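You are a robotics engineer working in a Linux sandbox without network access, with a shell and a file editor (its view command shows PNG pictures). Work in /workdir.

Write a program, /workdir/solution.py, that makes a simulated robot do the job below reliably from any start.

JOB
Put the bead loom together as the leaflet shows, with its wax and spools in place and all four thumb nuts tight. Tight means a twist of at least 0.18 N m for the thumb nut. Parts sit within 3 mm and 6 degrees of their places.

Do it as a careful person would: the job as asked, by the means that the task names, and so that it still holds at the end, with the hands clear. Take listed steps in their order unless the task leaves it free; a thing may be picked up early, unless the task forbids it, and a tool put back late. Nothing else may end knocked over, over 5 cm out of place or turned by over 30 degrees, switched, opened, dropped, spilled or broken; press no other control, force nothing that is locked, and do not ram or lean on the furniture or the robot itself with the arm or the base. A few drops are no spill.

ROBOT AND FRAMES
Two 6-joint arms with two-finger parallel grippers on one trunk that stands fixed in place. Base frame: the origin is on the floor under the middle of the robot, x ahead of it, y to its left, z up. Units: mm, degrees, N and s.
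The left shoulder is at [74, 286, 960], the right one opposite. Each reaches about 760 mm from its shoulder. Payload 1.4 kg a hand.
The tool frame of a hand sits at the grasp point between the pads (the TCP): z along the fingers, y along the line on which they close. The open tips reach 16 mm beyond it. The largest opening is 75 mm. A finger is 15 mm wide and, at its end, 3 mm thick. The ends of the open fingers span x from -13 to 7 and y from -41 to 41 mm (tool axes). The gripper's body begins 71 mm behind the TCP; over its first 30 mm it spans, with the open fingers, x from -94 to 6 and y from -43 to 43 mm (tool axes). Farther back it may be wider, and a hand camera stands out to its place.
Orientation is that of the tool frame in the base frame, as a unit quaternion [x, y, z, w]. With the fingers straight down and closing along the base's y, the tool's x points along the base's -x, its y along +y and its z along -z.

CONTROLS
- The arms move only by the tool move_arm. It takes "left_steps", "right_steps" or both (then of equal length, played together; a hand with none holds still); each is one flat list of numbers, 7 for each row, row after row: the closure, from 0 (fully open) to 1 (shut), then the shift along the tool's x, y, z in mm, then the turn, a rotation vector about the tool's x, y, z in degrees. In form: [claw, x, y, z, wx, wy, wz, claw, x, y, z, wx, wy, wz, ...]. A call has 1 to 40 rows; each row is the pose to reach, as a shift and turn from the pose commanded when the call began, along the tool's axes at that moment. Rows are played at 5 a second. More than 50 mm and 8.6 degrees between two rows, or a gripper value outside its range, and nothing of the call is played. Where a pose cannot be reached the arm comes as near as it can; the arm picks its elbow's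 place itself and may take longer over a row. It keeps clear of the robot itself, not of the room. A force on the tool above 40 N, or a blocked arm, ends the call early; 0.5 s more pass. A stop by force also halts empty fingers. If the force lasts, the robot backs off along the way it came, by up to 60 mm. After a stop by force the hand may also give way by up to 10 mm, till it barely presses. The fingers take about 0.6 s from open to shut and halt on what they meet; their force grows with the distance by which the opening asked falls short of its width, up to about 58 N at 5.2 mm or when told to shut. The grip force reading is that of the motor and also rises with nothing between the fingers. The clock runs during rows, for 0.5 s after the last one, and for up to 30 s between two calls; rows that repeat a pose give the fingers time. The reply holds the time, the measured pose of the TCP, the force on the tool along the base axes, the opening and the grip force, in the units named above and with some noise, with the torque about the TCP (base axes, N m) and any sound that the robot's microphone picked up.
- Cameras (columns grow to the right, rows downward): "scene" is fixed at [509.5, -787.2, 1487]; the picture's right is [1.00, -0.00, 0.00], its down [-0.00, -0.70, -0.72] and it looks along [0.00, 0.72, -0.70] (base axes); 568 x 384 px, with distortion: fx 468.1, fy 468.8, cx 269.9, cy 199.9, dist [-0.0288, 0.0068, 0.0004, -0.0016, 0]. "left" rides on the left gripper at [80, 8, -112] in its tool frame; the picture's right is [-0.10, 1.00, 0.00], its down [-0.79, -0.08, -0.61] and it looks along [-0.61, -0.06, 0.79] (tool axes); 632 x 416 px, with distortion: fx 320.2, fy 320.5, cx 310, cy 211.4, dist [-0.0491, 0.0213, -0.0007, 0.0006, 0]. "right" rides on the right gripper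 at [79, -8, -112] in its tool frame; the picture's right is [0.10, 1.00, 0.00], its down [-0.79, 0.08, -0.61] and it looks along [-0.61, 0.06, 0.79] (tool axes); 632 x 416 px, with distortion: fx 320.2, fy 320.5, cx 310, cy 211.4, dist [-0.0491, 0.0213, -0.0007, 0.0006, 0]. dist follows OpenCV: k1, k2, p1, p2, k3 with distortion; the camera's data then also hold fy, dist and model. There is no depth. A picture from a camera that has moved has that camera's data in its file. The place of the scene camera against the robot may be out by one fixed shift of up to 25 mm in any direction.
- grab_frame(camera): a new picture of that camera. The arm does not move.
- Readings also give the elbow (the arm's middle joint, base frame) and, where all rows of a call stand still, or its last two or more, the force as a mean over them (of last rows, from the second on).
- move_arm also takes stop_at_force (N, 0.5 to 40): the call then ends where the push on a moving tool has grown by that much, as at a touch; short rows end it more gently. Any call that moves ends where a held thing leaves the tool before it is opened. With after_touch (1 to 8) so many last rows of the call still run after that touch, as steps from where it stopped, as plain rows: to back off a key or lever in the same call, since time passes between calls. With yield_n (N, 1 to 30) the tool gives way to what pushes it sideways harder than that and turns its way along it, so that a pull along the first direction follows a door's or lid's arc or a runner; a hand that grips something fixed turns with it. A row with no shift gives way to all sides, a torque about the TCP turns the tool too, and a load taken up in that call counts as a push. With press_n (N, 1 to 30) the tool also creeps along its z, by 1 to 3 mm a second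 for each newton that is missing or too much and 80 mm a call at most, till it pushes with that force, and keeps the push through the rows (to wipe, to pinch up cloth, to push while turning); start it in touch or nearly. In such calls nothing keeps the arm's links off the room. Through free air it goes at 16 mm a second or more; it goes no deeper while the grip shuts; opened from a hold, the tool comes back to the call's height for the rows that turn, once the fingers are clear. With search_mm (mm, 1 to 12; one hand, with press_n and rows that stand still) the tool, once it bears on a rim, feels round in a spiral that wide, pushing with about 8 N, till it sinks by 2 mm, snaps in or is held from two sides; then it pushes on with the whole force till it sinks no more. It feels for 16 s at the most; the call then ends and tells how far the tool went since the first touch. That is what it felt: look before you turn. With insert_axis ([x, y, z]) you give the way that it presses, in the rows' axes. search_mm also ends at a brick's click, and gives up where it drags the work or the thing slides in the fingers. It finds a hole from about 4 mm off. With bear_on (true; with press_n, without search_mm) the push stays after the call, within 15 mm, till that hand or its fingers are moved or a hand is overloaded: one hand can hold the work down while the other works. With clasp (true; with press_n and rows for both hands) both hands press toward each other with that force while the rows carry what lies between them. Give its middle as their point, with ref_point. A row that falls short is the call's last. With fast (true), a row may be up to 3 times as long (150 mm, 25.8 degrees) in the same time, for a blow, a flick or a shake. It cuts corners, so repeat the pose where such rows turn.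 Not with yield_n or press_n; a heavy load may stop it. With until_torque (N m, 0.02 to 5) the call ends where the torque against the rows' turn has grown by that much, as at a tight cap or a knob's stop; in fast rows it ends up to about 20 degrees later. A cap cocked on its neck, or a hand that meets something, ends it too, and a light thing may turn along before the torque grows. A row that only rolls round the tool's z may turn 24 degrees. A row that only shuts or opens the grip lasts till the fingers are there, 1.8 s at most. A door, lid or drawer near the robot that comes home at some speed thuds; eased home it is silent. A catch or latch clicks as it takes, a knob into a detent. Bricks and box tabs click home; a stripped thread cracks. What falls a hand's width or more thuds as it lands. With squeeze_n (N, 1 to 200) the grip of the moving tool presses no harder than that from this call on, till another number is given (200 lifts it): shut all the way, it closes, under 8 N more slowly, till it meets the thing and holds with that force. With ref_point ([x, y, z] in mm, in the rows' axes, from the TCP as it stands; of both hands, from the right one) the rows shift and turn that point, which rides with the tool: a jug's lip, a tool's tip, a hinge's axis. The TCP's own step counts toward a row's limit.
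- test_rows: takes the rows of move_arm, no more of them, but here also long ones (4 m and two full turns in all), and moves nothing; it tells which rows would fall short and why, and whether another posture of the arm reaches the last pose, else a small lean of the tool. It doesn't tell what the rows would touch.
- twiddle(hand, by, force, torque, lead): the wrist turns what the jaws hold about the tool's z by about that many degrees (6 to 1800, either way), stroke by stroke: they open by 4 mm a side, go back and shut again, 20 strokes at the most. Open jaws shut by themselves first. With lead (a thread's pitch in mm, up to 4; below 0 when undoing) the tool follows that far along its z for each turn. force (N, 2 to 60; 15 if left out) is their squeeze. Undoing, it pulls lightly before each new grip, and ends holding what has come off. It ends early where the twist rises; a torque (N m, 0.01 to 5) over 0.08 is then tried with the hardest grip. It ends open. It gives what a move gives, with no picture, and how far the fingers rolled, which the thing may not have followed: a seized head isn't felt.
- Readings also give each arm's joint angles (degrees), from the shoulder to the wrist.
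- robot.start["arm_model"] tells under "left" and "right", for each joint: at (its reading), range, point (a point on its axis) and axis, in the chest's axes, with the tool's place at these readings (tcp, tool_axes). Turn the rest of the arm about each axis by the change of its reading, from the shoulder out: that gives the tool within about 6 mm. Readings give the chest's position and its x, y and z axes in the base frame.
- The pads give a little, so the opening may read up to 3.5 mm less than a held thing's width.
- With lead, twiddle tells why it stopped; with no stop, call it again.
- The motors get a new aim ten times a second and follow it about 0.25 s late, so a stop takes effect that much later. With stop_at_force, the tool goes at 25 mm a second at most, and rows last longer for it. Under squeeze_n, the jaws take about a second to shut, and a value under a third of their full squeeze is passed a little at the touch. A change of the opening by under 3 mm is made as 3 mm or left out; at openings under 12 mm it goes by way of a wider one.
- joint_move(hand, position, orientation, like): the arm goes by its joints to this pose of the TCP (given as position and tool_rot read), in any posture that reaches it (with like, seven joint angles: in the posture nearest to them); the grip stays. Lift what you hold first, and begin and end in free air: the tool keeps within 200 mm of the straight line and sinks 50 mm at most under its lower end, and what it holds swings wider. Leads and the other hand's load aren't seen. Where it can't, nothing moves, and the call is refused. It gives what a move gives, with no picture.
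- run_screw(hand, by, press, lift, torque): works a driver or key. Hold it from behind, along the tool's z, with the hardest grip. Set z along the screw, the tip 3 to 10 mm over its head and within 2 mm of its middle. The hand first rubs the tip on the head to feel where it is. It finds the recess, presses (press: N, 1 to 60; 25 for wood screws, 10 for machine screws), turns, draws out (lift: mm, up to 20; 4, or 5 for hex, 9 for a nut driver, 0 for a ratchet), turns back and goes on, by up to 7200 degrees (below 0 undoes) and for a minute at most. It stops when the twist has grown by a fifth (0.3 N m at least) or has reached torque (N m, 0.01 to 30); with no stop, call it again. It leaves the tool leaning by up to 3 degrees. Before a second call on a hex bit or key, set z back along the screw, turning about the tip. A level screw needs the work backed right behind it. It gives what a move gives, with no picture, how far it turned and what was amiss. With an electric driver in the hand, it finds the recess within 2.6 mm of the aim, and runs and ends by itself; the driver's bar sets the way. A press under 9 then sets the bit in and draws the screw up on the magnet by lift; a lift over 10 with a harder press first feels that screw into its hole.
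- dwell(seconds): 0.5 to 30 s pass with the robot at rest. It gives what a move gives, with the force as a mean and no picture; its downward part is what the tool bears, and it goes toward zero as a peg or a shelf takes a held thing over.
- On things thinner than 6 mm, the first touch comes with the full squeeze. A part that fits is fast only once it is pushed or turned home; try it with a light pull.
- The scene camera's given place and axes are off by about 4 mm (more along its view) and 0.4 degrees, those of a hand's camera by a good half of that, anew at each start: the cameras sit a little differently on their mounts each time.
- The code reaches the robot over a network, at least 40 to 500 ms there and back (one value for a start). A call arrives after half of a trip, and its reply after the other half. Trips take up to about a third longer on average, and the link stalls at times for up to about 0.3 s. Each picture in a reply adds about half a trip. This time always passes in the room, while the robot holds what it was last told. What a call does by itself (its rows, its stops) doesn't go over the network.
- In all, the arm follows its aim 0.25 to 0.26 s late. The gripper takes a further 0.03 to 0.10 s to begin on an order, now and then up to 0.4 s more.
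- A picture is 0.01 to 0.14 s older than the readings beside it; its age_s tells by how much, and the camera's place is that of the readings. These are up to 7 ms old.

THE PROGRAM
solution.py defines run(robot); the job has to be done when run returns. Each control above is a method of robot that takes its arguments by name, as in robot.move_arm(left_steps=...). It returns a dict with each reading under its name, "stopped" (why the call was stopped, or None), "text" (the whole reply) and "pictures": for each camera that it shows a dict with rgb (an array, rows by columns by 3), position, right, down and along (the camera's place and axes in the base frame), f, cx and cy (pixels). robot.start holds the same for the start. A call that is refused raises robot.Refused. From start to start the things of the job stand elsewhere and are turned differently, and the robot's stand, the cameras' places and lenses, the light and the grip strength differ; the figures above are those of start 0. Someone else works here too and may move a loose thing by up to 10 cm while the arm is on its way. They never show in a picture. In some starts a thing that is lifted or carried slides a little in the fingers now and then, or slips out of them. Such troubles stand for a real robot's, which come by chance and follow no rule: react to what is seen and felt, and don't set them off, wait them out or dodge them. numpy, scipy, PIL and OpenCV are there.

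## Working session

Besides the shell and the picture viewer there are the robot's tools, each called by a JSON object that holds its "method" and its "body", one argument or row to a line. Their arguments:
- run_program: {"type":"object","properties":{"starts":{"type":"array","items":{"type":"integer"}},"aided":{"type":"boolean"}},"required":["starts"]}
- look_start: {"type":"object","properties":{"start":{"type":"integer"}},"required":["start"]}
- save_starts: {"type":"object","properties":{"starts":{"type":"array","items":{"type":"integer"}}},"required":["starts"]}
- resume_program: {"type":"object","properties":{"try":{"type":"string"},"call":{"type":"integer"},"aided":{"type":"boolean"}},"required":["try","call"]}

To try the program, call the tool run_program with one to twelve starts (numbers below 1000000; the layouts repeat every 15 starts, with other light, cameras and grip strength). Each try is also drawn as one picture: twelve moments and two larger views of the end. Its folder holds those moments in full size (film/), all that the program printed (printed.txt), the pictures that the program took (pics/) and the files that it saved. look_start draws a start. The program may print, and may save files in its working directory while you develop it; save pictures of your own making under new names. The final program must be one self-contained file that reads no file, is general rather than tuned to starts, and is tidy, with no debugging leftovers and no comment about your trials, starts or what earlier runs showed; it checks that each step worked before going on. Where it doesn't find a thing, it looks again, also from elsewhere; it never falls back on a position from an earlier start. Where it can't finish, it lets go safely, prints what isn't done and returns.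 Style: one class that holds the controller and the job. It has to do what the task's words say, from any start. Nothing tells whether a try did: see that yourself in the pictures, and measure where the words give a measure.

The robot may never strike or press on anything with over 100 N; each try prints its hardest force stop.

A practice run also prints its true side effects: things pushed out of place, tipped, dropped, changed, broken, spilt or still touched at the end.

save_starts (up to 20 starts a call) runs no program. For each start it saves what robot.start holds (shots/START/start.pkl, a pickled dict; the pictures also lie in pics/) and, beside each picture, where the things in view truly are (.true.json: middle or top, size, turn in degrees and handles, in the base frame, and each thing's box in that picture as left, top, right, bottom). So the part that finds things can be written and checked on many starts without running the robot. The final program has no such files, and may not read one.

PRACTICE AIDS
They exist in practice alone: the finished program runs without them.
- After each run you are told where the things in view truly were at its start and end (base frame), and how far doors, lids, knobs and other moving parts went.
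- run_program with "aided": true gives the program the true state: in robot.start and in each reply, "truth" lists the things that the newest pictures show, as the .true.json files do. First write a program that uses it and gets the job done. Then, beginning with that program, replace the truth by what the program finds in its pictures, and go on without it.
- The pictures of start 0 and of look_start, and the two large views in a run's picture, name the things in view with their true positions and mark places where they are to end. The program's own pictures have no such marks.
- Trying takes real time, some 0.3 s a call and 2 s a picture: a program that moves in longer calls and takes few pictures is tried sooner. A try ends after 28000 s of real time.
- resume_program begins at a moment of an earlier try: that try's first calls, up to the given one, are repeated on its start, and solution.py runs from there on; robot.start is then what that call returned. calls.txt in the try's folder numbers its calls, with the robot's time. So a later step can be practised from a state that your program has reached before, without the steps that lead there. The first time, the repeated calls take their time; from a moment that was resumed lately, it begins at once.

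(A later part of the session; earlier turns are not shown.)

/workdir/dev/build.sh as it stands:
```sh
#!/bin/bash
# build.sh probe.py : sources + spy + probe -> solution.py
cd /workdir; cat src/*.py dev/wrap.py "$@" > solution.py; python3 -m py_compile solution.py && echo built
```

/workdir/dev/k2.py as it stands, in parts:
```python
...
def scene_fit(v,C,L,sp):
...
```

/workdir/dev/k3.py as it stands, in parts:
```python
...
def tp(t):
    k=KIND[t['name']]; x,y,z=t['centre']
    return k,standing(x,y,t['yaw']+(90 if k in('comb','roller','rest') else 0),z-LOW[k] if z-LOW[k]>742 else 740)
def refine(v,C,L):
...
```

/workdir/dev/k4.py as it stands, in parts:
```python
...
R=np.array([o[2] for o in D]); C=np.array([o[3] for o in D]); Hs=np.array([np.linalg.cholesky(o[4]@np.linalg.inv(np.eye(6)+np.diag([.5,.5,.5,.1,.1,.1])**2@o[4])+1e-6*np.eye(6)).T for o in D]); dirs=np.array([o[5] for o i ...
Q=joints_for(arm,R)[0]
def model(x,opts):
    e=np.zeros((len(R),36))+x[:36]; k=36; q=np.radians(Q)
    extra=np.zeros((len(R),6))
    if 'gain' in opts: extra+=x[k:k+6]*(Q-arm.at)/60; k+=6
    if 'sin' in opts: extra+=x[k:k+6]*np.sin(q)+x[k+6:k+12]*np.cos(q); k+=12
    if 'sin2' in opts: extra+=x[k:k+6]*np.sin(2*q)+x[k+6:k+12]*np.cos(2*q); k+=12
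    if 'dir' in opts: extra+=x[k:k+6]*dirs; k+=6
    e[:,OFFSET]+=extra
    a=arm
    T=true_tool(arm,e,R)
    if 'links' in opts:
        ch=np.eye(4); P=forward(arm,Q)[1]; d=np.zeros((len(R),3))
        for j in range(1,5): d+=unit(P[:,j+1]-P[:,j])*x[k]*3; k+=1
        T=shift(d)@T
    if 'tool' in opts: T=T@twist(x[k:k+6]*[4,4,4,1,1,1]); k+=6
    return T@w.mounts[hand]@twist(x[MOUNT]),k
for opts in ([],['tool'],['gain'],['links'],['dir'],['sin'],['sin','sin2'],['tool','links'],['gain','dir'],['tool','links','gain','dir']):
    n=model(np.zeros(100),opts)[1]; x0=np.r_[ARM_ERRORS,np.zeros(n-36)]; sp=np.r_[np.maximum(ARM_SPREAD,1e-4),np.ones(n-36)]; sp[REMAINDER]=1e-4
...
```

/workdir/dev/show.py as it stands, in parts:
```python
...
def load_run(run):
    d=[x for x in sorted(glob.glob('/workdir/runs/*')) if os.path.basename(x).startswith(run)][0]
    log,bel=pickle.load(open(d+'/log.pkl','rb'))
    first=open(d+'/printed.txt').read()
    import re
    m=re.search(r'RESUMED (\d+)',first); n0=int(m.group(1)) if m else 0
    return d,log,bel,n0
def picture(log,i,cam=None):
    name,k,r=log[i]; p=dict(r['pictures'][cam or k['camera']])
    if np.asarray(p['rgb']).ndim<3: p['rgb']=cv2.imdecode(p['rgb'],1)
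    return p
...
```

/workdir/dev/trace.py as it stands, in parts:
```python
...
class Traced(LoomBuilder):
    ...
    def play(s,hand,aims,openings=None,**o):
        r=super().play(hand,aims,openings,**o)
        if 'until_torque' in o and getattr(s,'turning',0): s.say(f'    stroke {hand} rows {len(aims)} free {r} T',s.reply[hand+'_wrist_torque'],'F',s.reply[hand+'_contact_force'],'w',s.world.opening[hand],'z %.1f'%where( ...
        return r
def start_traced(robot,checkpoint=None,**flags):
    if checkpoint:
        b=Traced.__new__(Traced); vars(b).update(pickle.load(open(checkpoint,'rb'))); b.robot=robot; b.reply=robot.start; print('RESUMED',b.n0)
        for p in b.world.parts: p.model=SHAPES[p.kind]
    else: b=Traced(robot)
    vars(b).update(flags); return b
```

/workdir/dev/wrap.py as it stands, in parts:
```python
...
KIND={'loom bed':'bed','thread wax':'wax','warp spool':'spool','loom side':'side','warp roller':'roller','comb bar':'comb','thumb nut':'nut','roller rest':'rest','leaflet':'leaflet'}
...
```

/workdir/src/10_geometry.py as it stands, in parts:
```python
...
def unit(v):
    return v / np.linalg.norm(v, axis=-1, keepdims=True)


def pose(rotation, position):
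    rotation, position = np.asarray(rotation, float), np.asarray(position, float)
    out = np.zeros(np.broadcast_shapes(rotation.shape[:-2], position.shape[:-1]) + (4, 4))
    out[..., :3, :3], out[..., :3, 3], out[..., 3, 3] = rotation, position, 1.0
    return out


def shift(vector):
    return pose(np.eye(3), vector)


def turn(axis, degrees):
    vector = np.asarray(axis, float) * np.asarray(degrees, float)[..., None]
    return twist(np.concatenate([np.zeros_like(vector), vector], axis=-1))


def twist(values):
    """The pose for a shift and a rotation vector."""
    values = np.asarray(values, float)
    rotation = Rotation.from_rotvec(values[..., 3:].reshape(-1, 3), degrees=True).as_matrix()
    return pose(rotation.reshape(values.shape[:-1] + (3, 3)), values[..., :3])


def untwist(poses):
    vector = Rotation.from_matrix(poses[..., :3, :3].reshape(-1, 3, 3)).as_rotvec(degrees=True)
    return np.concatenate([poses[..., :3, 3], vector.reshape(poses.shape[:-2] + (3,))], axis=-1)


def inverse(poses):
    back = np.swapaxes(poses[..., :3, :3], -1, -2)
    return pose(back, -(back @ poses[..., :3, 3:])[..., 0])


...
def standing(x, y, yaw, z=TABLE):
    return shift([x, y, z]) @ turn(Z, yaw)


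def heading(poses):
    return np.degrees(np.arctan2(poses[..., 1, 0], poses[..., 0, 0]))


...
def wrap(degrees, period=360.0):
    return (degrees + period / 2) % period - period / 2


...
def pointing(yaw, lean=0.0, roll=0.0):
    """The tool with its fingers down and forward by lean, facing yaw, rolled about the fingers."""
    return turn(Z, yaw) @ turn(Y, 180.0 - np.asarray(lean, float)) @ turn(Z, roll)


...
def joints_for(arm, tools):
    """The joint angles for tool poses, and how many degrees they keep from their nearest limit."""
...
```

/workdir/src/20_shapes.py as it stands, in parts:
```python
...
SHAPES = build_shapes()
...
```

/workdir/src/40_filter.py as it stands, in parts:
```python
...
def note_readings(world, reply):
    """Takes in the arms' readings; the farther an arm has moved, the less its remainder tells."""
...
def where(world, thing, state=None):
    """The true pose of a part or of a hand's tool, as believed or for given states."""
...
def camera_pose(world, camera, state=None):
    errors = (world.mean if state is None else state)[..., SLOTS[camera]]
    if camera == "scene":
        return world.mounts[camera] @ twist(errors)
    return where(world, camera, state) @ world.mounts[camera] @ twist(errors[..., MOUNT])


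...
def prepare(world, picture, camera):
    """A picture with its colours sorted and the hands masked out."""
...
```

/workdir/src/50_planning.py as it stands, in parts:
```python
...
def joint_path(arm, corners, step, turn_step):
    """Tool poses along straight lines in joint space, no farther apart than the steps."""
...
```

```bash
cd /workdir && cat > dev/probe.py <<'E'
def main(robot):
    b=start_traced(robot,'/workdir/runs/013_start5/ck_133.pkl'); w=b.world; arm=w.arms['right']
    def go(sw,r,roll,z=900):
        tools=standing(*arm.base[:2],sw,z)@shift(r*X)@pointing(0,np.arange(0,60,2.0),roll)
        T=tools[np.argmax(joints_for(arm,tools)[1]>4)]
        q0,q1=joints_for(arm,np.array([b.aims['right'],T]))[0]
        b.play('right',joint_path(arm,[q0,q1],42.,8.),8.0); b.play('right',[b.aims['right']]*2)
        robot.grab_frame(camera='right'); robot.beliefs[len(robot.log)-1]=('right',camera_pose(w,'right'),[(p.kind,where(w,p),True,None) for p in w.parts if p.known])
    for r in (400,460,500,540,570,590,610): go(19,r,100)
    for sw in (30,25,14,8,2,19): go(sw,600,100)
    for roll in (60,-70,-100): go(19,600,roll)
    for sw in (8,-2,-12): go(sw,600,-100)
    for r in (570,540,500,460,400): go(-5,r,-70)
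E
dev/build.sh dev/trace.py dev/probe.py
```

```text
built
```

{"method": "resume_program", "body": {
  "try": "013_start5",
  "call": 133,
  "aided": true
}}

```text
start 5: the program ran to its end; ended at 286 s after 72 calls; force stops 0; side effects: none; picture: runs/014_start5/film.png
truly, at the start (base frame, mm): loom bed middle [470.0, -133.0, 784.0], turned -102.0 degrees; thread wax middle [609.0, -461.0, 750.0], turned -80.0 degrees; warp spool middle [348.0, -485.0, 760.0], turned 162.0 degrees; loom side middle [617.0, -28.0, 763.0], turned -87.0 degrees; warp roller middle [469.0, 175.0, 763.0], turned -87.0 degrees; comb bar middle [401.0, -360.0, 749.0], turned 109.0 degrees; warp spool middle [534.0, -549.0, 760.0], turned 95.0 degrees; loom side middle [655.0, -377.0, 763.0], turned 16.0 degrees; warp roller middle [472.0, 115.0, 763.0], turned -87.0 degrees; comb bar middle [425.0, -574.0, 749.0], turned -85.0 degrees; thumb nut middle [299.0, -40.0, 748.0], turned 18.0 degrees; thumb nut middle [308.0, -311.0, 748.0], turned -92.0 degrees; thumb nut middle [328.0, -423.0, 748.0], turned 82.0 degrees; thumb nut middle [316.0, -134.0, 748.0], turned 73.0 degrees; roller rest middle [470.0, 146.0, 753.0], turned -87.0 degrees
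truly, at the end (base frame, mm): loom bed middle [470.0, -133.0, 784.0], turned -102.0 degrees; thread wax middle [470.0, -134.0, 768.0], turned -51.0 degrees; warp spool middle [459.0, -182.0, 778.0], turned -145.0 degrees; loom side middle [617.0, -28.0, 763.0], turned -87.0 degrees; warp roller middle [469.0, 175.0, 763.0], turned -87.0 degrees; comb bar middle [401.0, -360.0, 749.0], turned 109.0 degrees; warp spool middle [481.0, -86.0, 778.0], turned 149.0 degrees; loom side middle [519.0, -145.0, 781.0], turned 78.0 degrees; warp roller middle [472.0, 115.0, 763.0], turned -87.0 degrees; comb bar middle [425.0, -574.0, 749.0], turned -85.0 degrees; thumb nut middle [299.0, -40.0, 748.0], turned 18.0 degrees; thumb nut middle [308.0, -311.0, 748.0], turned -92.0 degrees; thumb nut middle [328.0, -423.0, 748.0], turned 82.0 degrees; thumb nut middle [316.0, -134.0, 748.0], turned 73.0 degrees; leaflet middle [801.0, -81.0, 873.0], turned -83.0 degrees
RESUMED 133
real time 45 cpu 1
```

```bash
cd /workdir/dev && ls ../runs && cat > k5.py <<'E'
from k3 import *
d,log,bel,n0=load_run('014'); w,out=pickle.load(open('/tmp/cams290.pkl','rb')) if os.path.exists('/tmp/cams290.pkl') else pickle.load(open('/tmp/cams013.pkl','rb'))
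log0=load_run('013')[1]; TB0=[tp(t)[1] for t in log0[0][2]['truth'] if t['name']=='loom bed'][0]; arm=w.arms['right']; new=[]
for i,(n,k,r) in enumerate(log[1:],1):
    if n!='grab_frame': note_readings(w,r); continue
    c,C,parts=bel[i]; B=[p for p in parts if p[0]=='bed'][0][1]
    v=prepare(w,picture(log,i),c); read=v.given@inverse(w.mounts[c])
    T=[tp(t) for t in r['truth'] if t['name'] in KIND and t['name']!='leaflet']
    TB=TB0@turn(Z,180.) if abs(wrap(heading(TB0)-heading(B)))>90 else TB0
    C=TB@inverse(B)@C; L=[(SHAPES[k],P) for k,P in T]
    if not L: continue
    C2,a,b,n=scene_fit(v,C,L,[5,5,5,1.5,1.5,1.5]); C2,H,sup=refine(v,C2,L)
    if H is None: continue
    T=C2@inverse(w.mounts[c]); rr=unit((T[:3,3]-arm.base)*[1,1,0]); F=np.array([rr,np.cross(Z,rr),Z])@T[:3,:3]; e=untwist(inverse(read)@T); e2=untwist(w.mounts[c]@inverse(C)@T)
    print(i,'%.2f'%sup,n,joints_for(arm,read)[0].round(),T[:3,3].round(),'raw',(F@e[:3]).round(1),(F@e[3:]).round(1),'vs belief',(F@e2[:3]).round(1),(F@e2[3:]).round(1))
    if sup>.5: new.append((1000+i,c,read,C2,H,np.zeros(6)))
pickle.dump((w,out+new),open('/tmp/cams014.pkl','wb'))
E
python3 k5.py
```

```text
002_start1
003_start6
004_start13
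005_start13
006_start13
007_start13
008_start13
009_start13
010_start13
011_start13
012_start5
013_start5
014_start5
3 0.76 627 [13. 29. 86. 64. 90. 93.] [ 442. -171.  898.] raw [-1.2 -3.6 -4.9] [0.  2.2 2.5] vs belief [-0.8 -2.8 -1.3] [-0.1  0.1 -0.6]
6 0.77 648 [14. 42. 63. 73. 90. 94.] [ 497. -153.  903.] raw [-1.3 -4.5 -5.2] [0.  2.2 2.5] vs belief [-1.  -3.4 -1.1] [-0.1  0.1 -0.6]
9 0.76 763 [14. 53. 44. 79. 89. 95.] [ 535. -142.  901.] raw [-1.7 -4.9 -5.9] [-0.1  2.3  2.5] vs belief [-1.5 -4.3 -1.1] [-0.1  0.1 -0.5]
12 0.76 773 [14. 56. 39. 74. 89. 95.] [ 569. -129.  900.] raw [-3.3 -4.4 -8.8] [-0.5  2.6  2.7] vs belief [-2.7 -3.6 -2.1] [-0.1  0.2 -0.4]
15 0.75 708 [14. 59. 35. 68. 88. 95.] [ 597. -118.  897.] raw [ -5.2  -2.1 -11.7] [-1.   2.7  2.8] vs belief [-4.5 -1.  -4.3] [-0.2  0.3 -0.1]
18 0.72 590 [14. 61. 33. 65. 88. 95.] [ 614. -113.  892.] raw [ -6.6  -1.  -13.8] [-1.1  2.6  3. ] vs belief [-5.9 -0.1 -4.8] [-0.2  0.1  0. ]
21 0.73 419 [14. 59. 40. 54. 88. 96.] [ 636. -105.  891.] raw [ -3.2  -3.2 -11.5] [-1.6  2.5  2.9] vs belief [-3.3 -2.3 -1.8] [-0.4  0.1  0.1]
24 0.69 663 [25. 57. 44. 55. 88. 95.] [579.  -7. 892.] raw [ -2.4  -5.1 -11.2] [-1.4  2.6  2.6] vs belief [-1.5 -2.3 -0.8] [-0.2  0.  -0.2]
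27 0.71 619 [20. 57. 41. 56. 88. 95.] [606. -51. 903.] raw [ -2.5  -3.5 -10.8] [-1.5  2.6  2.8] vs belief [-2.  -1.2 -0.7] [-0.3  0.  -0.2]
30 0.74 313 [ 9. 58. 39. 57. 88. 95.] [ 644. -157.  898.] raw [ -3.5  -2.3 -12.1] [-1.3  2.4  2.9] vs belief [-3.7 -2.5 -2.7] [-0.3  0.   0.1]
33 0.72 145 [ 3. 59. 39. 57. 88. 95.] [ 652. -217.  896.] raw [-5.9  0.5 -9.2] [-1.7  1.   2.9] vs belief [-6.5 -1.1 -0.7] [-0.8 -1.4  0.1]
36 0.80 68 [-3. 59. 41. 56. 88. 96.] [ 660. -276.  889.] raw [-0.9  0.8 -7.4] [-0.9  1.9  2.4] vs belief [-1.3 -1.9  1.1] [-0.2 -0.5 -0.6]
39 0.73 470 [14. 59. 39. 57. 88. 96.] [ 629. -105.  897.] raw [ -3.8  -1.9 -11.1] [-1.3  2.5  3. ] vs belief [-3.6 -1.1 -1.6] [-0.3 -0.   0. ]
42 0.77 112 [15. 60. 35. 53. 88. 56.] [ 624. -106.  901.] raw [-6.5 -1.  -9. ] [-1.1  2.5  2.5] vs belief [-6.9  0.8  0.2] [ 0.2 -0.  -0.3]
45 0.69 652 [ 23.  61.  34.  56.  92. -66.] [ 628. -105.  891.] raw [ -2.6  -0.8 -14.3] [-1.3  3.4  2.7] vs belief [-4.8  1.3 -5.5] [ 0.4  0.6 -0.1]
48 0.71 567 [ 24.  58.  41.  56.  92. -96.] [ 629. -107.  892.] raw [ -1.   -3.6 -11.9] [-1.   2.7  2.5] vs belief [-3.4 -2.7 -2.8] [ 0.6 -0.1 -0.4]
51 0.67 435 [ 13.  58.  39.  58.  92. -96.] [ 657. -212.  901.] raw [ -1.2   0.9 -12.7] [-1.   3.1  2.8] vs belief [-4.  -0.2 -4.1] [ 0.4  0.2 -0.2]
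54 0.65 314 [  3.  59.  38.  58.  91. -96.] [ 666. -318.  905.] raw [ 2.5  1.5 -5.8] [-1.1  2.6  2.9] vs belief [-0.6 -1.7  2.6] [ 0.2 -0.3 -0. ]
57 0.69 205 [ -7.  59.  39.  57.  92. -95.] [ 653. -413.  895.] raw [  0.2   7.2 -12.7] [-1.4  3.4  2.9] vs belief [-2.2  1.8 -3.8] [-0.4  0.5 -0. ]
60 0.70 518 [ -0.  58.  38.  61.  91. -66.] [ 632. -346.  893.] raw [ 1.1  1.9 -9.6] [-0.8  3.2  3. ] vs belief [-1.4 -1.1 -2.6] [ 0.1  0.3 -0.1]
63 0.70 611 [ -0.  60.  31.  74.  91. -66.] [ 599. -343.  898.] raw [ -3.4   4.  -12.3] [-0.3  3.5  3.1] vs belief [-5.3  1.2 -6.4] [0.1 0.7 0. ]
66 0.71 594 [ -0.  58.  36.  79.  90. -66.] [ 561. -339.  893.] raw [-1.3  3.5 -8.7] [0.  3.  2.9] vs belief [-3.4  0.7 -3.9] [ 0.2  0.5 -0.2]
69 0.73 463 [ -0.  51.  49.  80.  90. -65.] [ 523. -337.  896.] raw [ 1.2  2.5 -5.8] [0.2 2.8 2.7] vs belief [-1.6 -0.5 -2.4] [ 0.1  0.4 -0.4]
72 0.74 325 [  0.  34.  77.  68.  90. -65.] [ 464. -333.  898.] raw [ 1.5  2.7 -6. ] [0.1 3.1 2.6] vs belief [-1.   0.1 -3.2] [-0.1  0.7 -0.4]
```

```bash
cd /workdir/dev && python3 - <<'E'
s=open('k4.py').read()
s=s.replace("    if 'tool' in opts:","""    for o in opts:
        if o.startswith('st'):
            f={'st50':np.maximum(0,(50-Q[:,2])/20),'st45':np.maximum(0,(45-Q[:,2])/15),'st60q':np.maximum(0,(60-Q[:,2])/30)**2,'st70c':np.maximum(0,(70-Q[:,2])/40)**3,'stsig':1/(1+np.exp((Q[:,2]-35)/5))*1.4,'stinv':(30/Q[:,2])**3}[o]
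            r=unit((T[:,:3,3]-arm.base)*[1,1,0]); F=pose(np.stack([r,np.cross(Z,r),0*r+Z],-1),T[:,:3,3]); T=F@twist(f[:,None]*x[k:k+6]*[6,6,6,.5,.5,.5])@inverse(F)@T; k+=6
    if 'scale' in opts:
        T=T.copy(); T[:,:3,3]+=(x[k]*.5)*(T[:,:3,3]-R[:,:3,3]); k+=1
    if 'lin' in opts:
        T=shift((R[:,:3,3]-[450,arm.base[1],850])@x[k:k+9].reshape(3,3)*.01)@T; k+=9
    if 'tool' in opts:""")
s=s.replace("for opts in ([],['tool'],['gain'],['links'],['dir'],['sin'],['sin','sin2'],['tool','links'],['gain','dir'],['tool','links','gain','dir']):","for opts in ([],['st50'],['st45'],['st60q'],['st70c'],['stsig'],['stinv'],['st50','tool'],['st50','scale'],['st50','lin'],['st50','gain'],['st50','sin']):")
open('k4.py','w').write(s)
E
python3 k4.py 014 right st50 2>/dev/null | cut -c1-130 | grep -vE "^(1[5-9][0-9]|2[0-6][0-9]) "
```

```text
[] 75 chi2 752 prior 10 rms [1.41 1.63 1.49 0.32 0.33 0.22] max 9.6 
     extra []
['st50'] 75 chi2 464 prior 12 rms [1.32 1.3  1.47 0.31 0.31 0.21] max 7.4 
     extra [-0.96  0.51 -0.63  0.12  0.4   0.61]
[[-0.07  0.95  0.22  1.48 -0.31 -2.82]
 [-0.    0.02  0.07  0.31  0.11  0.11]
 [ 0.    0.21  0.2   0.13  0.22  0.15]
 [10.73  1.64  1.12 -0.1  -1.41 -0.1 ]
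 [-0.   -0.    0.   -0.   -0.   -0.  ]
 [ 0.59 -1.01  3.26 -0.18  0.18  0.06]]
10 [39. 16. 87. 79. 91.  2.] rad,tan,z [-0.3   1.02 -0.23] [-0.16 -0.3  -0.1 ] raw [ 0.58 -4.49 -4.16] [-0.48  2.06  2.56]
12 [-1. 15. 89. 78. 91.  2.] rad,tan,z [-1.23  0.58 -0.04] [-0.1  -0.31  0.16] raw [ 0.33  1.62 -2.13] [0.5  1.62 2.84]
14 [-37.  16.  87.  79.  91.   1.] rad,tan,z [-1.91 -0.14 -0.89] [ 0.07 -0.34 -0.2 ] raw [-3.46  6.04 -3.95] [1.52 1.83 2.52]
18 [-17.  57.  54.  40.  89.  -2.] rad,tan,z [-0.58  0.33 -0.02] [-0.14 -0.23 -0.47] raw [-0.87  3.97 -7.31] [-0.64  2.19  2.16]
20 [-17.  60.  59.  34.  89.  -2.] rad,tan,z [-0.53  0.49 -0.7 ] [-0.16 -0.12 -0.14] raw [-1.29  4.35 -7.84] [-0.65  2.29  2.5 ]
28 [ 23.  31. 106.  17.  92.   8.] rad,tan,z [-0.22  0.94  0.34] [-0.1   0.17  0.22] raw [-0.81 -4.63 -6.12] [-1.53  2.7   2.86]
40 [ 23.  34. 110.   8.  92.   8.] rad,tan,z [ 0.52 -0.12  0.05] [-0.12 -0.13  0.27] raw [-0.07 -6.14 -6.39] [-1.67  2.41  2.88]
43 [ 23.  29. 106.  17.  92.   8.] rad,tan,z [-0.03  0.28  0.38] [-0.18  0.2   0.12] raw [-0.49 -5.26 -6.43] [-1.7   2.76  2.74]
45 [-27.  21. 107.  50.  91. -72.] rad,tan,z [-0.38  0.57 -0.15] [ 0.08 -0.19 -0.03] raw [-3.67  8.23 -4.6 ] [0.85 2.36 2.72]
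47 [-27.  25. 111.  42.  91. -72.] rad,tan,z [-0.69  0.92 -0.42] [ 0.05 -0.08 -0.04] raw [-4.32  8.93 -4.59] [0.82 2.44 2.71]
55 [ 23.  36.  87.  54.  90. -76.] rad,tan,z [ 1.41 -0.62 -0.21] [0.44 0.08 0.03] raw [ 1.4  -3.17 -4.83] [0.   2.57 2.74]
61 [ 23.  40.  91.  47.  90. -76.] rad,tan,z [0.83 0.06 0.05] [0.26 0.21 0.1 ] raw [ 0.56 -2.94 -4.35] [-0.18  2.71  2.82]
68 [ 23.  36.  87.  56.  90. -77.] rad,tan,z [ 1.24  0.06 -0.18] [0.45 0.25 0.18] raw [ 1.26 -2.34 -4.75] [0.04 2.74 2.89]
70 [-28.  52.  56.  50.  90.  -2.] rad,tan,z [-2.4   1.6   0.63] [-0.33 -0.57 -0.35] raw [-3.95  7.15 -6.44] [-0.3   1.93  2.37]
80 [-28.  55.  59.  44.  89.  -2.] rad,tan,z [-1.41  1.07  0.22] [-0.3  -0.17 -0.3 ] raw [-3.49  7.13 -6.69] [-0.22  2.29  2.43]
88 [27. 37. 86. 34. 89.  1.] rad,tan,z [-0.33  0.93  1.88] [-0.27  0.5  -0.08] raw [-0.81 -5.05 -5.11] [-1.57  3.01  2.6 ]
97 [28. 40. 89. 29. 89.  1.] rad,tan,z [-0.82  0.38  0.83] [-0.25  0.29 -0.1 ] raw [-1.63 -6.21 -5.91] [-1.56  2.8   2.58]
105 [27. 36. 84. 37. 89.  1.] rad,tan,z [-0.06  1.64  1.04] [-0.26  0.46 -0.01] raw [-0.5  -4.24 -5.99] [-1.54  2.98  2.67]
107 [-10.  62.  35.  56.  79. -21.] rad,tan,z [-1.76 -1.75  2.54] [-0.33 -0.31 -0.47] raw [-4.51  3.05 -6.93] [-0.86  1.85  2.33]
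110 [-10.  64.  42.  49.  79. -22.] rad,tan,z [-0.4  -2.22  3.61] [-0.55  0.23 -0.43] raw [-1.83  1.87 -4.66] [-1.05  2.32  2.28]
118 [ 13.  38.  74.  55.  68. -60.] rad,tan,z [ 0.42 -0.87 -1.15] [ 0.02  0.18 -0.09] raw [ 1.04 -1.02 -6.32] [-0.42  1.7   2.47]
127 [ 12.  42.  80.  45.  66. -60.] rad,tan,z [ 0.93  0.25 -0.62] [0.05 0.31 0.22] raw [ 1.09 -0.06 -5.8 ] [-0.45  1.75  2.74]
130 [ 12.  45.  84.  38.  66. -60.] rad,tan,z [ 1.    0.66 -0.42] [-0.16  0.26  0.3 ] raw [ 0.87  0.1  -5.33] [-0.64  1.67  2.82]
133 [ 12.  40.  75.  51.  66. -60.] rad,tan,z [ 0.86 -0.52 -0.73] [-0.04  0.23  0.08] raw [ 1.4  -0.62 -6.17] [-0.57  1.68  2.6 ]
135 [ 19.  69.  27.  62.  84. 107.] rad,tan,z [-1.96  4.89  0.13] [0.55 0.07 0.42] raw [ -9.67   3.54 -14.83] [-0.69  2.66  3.29]
139 [25. 36. 69. 77. 89.  3.] rad,tan,z [-0.07 -0.59 -0.53] [ 0.04 -0.16 -0.12] raw [ 1.4  -4.58 -3.99] [-0.01  1.97  2.55]
147 [56. 36. 68. 77. 89.  3.] rad,tan,z [-1.72  2.45 -2.8 ] [-0.43 -0.65  0.19] raw [-3.2  -6.78 -9.37] [-1.05  2.02  2.83]
149 [ 25.  -1. 114.  70.  90.   3.] rad,tan,z [-0.32  0.04 -0.55] [ 0.06 -0.04  0.23] raw [ 0.8  -3.33 -3.28] [0.03 2.   2.89]
273 [ -6.  -1. 113.  71.  90.   2.] rad,tan,z [-1.54 -0.2  -0.58] [ 0.11 -0.14 -0.16] raw [-0.58  1.97 -2.61] [0.87 1.71 2.53]
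279 [ 20.  64.  33.  58.  69. -70.] rad,tan,z [-0.43  2.95 -1.36] [0.21 0.32 0.12] raw [ -4.3    3.3  -13.21] [-1.    2.35  2.87]
287 [25. 36. 70. 76. 89.  2.] rad,tan,z [-1.08 -0.94 -0.92] [ 0.06  0.14 -0.06] raw [ 0.36 -4.97 -4.34] [0.02 2.27 2.61]
1003 [13. 29. 86. 64. 90. 93.] rad,tan,z [ 0.4  -1.09 -0.34] [ 0.08  0.18 -0.23] raw [-1.17 -3.56 -4.94] [0.04 2.23 2.47]
1006 [14. 42. 63. 73. 90. 94.] rad,tan,z [-0.19 -1.65 -0.11] [ 0.15  0.05 -0.22] raw [-1.27 -4.48 -5.21] [0.02 2.16 2.48]
1009 [14. 53. 44. 79. 89. 95.] rad,tan,z [ 0.86 -2.75  0.86] [ 0.09  0.01 -0.27] raw [-1.68 -4.86 -5.92] [-0.13  2.25  2.54]
1012 [14. 56. 39. 74. 89. 95.] rad,tan,z [ 0.58 -2.67  0.27] [ 0.08  0.15 -0.2 ] raw [-3.3  -4.41 -8.83] [-0.5   2.58  2.65]
1015 [14. 59. 35. 68. 88. 95.] rad,tan,z [-0.34 -0.63 -0.62] [-0.09  0.15 -0.02] raw [ -5.24  -2.07 -11.71] [-0.96  2.68  2.83]
1021 [14. 59. 40. 54. 88. 96.] rad,tan,z [-0.23 -0.76  0.79] [-0.21 -0.08  0.27] raw [ -3.2  -3.2 -11.5] [-1.56  2.5   2.89]
1024 [25. 57. 44. 55. 88. 95.] rad,tan,z [ 0.3  -0.19  1.3 ] [ 0.09 -0.02  0.05] raw [ -2.42  -5.11 -11.21] [-1.41  2.62  2.65]
1027 [20. 57. 41. 56. 88. 95.] rad,tan,z [ 0.52 -0.04  1.86] [-0.1  -0.04  0.15] raw [ -2.45  -3.53 -10.75] [-1.55  2.58  2.77]
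1030 [ 9. 58. 39. 57. 88. 95.] rad,tan,z [-0.43 -1.05 -0.35] [-0.16 -0.09  0.26] raw [ -3.5   -2.27 -12.07] [-1.34  2.43  2.91]
1033 [ 3. 59. 39. 57. 88. 95.] rad,tan,z [-3.08  0.6   2.06] [-0.67 -1.45  0.3 ] raw [-5.89  0.46 -9.22] [-1.71  1.05  2.94]
1036 [-3. 59. 41. 56. 88. 96.] rad,tan,z [ 1.72 -0.43  3.34] [-0.07 -0.54 -0.24] raw [-0.94  0.76 -7.38] [-0.9   1.9   2.42]
1039 [14. 59. 39. 57. 88. 96.] rad,tan,z [-0.48  0.28  1.18] [-0.06 -0.07  0.3 ] raw [ -3.84  -1.88 -11.06] [-1.35  2.5   2.96]
1042 [15. 60. 35. 53. 88. 56.] rad,tan,z [-3.22  1.1   3.3 ] [ 0.33 -0.08 -0.15] raw [-6.45 -1.02 -8.98] [-1.1   2.5   2.53]
1045 [ 23.  61.  34.  56.  92. -66.] rad,tan,z [ 0.14 -0.01 -1.91] [ 0.3   0.36 -0.16] raw [ -2.63  -0.77 -14.26] [-1.33  3.37  2.
1048 [ 24.  58.  41.  56.  92. -96.] rad,tan,z [ 0.22 -2.44 -0.27] [ 0.59 -0.25 -0.33] raw [ -1.    -3.63 -11.9 ] [-0.99  2.75  2.
1051 [ 13.  58.  39.  58.  92. -96.] rad,tan,z [ 0.66 -0.54 -1.2 ] [ 0.29  0.14 -0.04] raw [ -1.19   0.88 -12.66] [-1.05  3.09  2.
1054 [  3.  59.  38.  58.  91. -96.] rad,tan,z [ 4.28 -2.28  5.56] [ 0.02 -0.36  0.1 ] raw [ 2.53  1.49 -5.77] [-1.05  2.55  2.93]
1057 [ -7.  59.  39.  57.  92. -95.] rad,tan,z [ 2.87  2.   -1.48] [-0.61  0.48  0.04] raw [  0.17   7.16 -12.66] [-1.39  3.41  2.
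1060 [ -0.  58.  38.  61.  91. -66.] rad,tan,z [ 3.18 -1.94  0.07] [0.01 0.39 0.06] raw [ 1.11  1.86 -9.57] [-0.76  3.18  2.96]
1066 [ -0.  58.  36.  79.  90. -66.] rad,tan,z [ 1.69 -0.81 -1.46] [-0.02  0.4  -0.04] raw [-1.3   3.5  -8.66] [0.05 3.02 2.92]
1069 [ -0.  51.  49.  80.  90. -65.] rad,tan,z [ 0.4  -0.12 -1.72] [-0.07  0.44 -0.02] raw [ 1.16  2.46 -5.78] [0.24 2.81 2.7 ]
1072 [  0.  34.  77.  68.  90. -65.] rad,tan,z [ 1.07  0.3  -2.33] [-0.16  0.76 -0.09] raw [ 1.48  2.74 -5.98] [0.12 3.07 2.61]
['st45'] 75 chi2 386 prior 12 rms [1.23 1.19 1.45 0.31 0.31 0.21] max 7.2 
     extra [-1.04  0.69 -0.72  0.22  0.47  0.71]
['st60q'] 75 chi2 434 prior 12 rms [1.3  1.26 1.46 0.31 0.31 0.21] max 7.2 
     extra [-1.03  0.59 -0.68  0.14  0.46  0.64]
['st70c'] 75 chi2 419 prior 12 rms [1.28 1.24 1.46 0.31 0.31 0.21] max 7.2 
     extra [-1.05  0.63 -0.71  0.15  0.5   0.64]
['stsig'] 75 chi2 408 prior 12 rms [1.27 1.22 1.45 0.31 0.31 0.21] max 7.1 
     extra [-1.07  0.64 -0.71  0.2   0.48  0.65]
['stinv'] 75 chi2 403 prior 13 rms [1.28 1.22 1.44 0.31 0.31 0.21] max 6.9 
     extra [-1.05  0.76 -0.84  0.11  0.62  0.61]
['st50', 'tool'] 75 chi2 464 prior 10 rms [1.31 1.3  1.47 0.31 0.31 0.21] max 7.4 
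     extra [-0.97  0.51 -0.63  0.13  0.37  0.61 -0.2   0.12  0.53 -0.19 -0.16 -0.63]
['st50', 'scale'] 75 chi2 463 prior 11 rms [1.32 1.29 1.46 0.31 0.31 0.21] max 7.4 
     extra [-1.04  0.54 -0.67  0.14  0.27  0.61 -0.1 ]
['st50', 'lin'] 75 chi2 389 prior 16 rms [1.2  1.15 1.55 0.3  0.3  0.2 ] max 6.6 
     extra [-0.97  0.84 -0.62  0.43  0.37  0.75  0.54 -0.49 -0.11 -0.27 -0.07  0.26  0.48 -1.38 -0.07]
['st50', 'gain'] 75 chi2 430 prior 12 rms [1.17 1.3  1.52 0.31 0.29 0.19] max 7.3 
     extra [ 0.24  0.2   0.07 -0.33  0.1  -0.04 -1.12  0.48 -0.58  0.16  0.38  0.49]
['st50', 'sin'] 75 chi2 410 prior 13 rms [1.16 1.25 1.52 0.31 0.29 0.19] max 7.1 
     extra [ 0.23 -0.08  0.26 -0.24 -0.04 -0.04 -0.37 -0.31 -0.03  0.3  -0.17  0.14 -1.16  0.51 -0.63  0.23  0.54  0.41]
```

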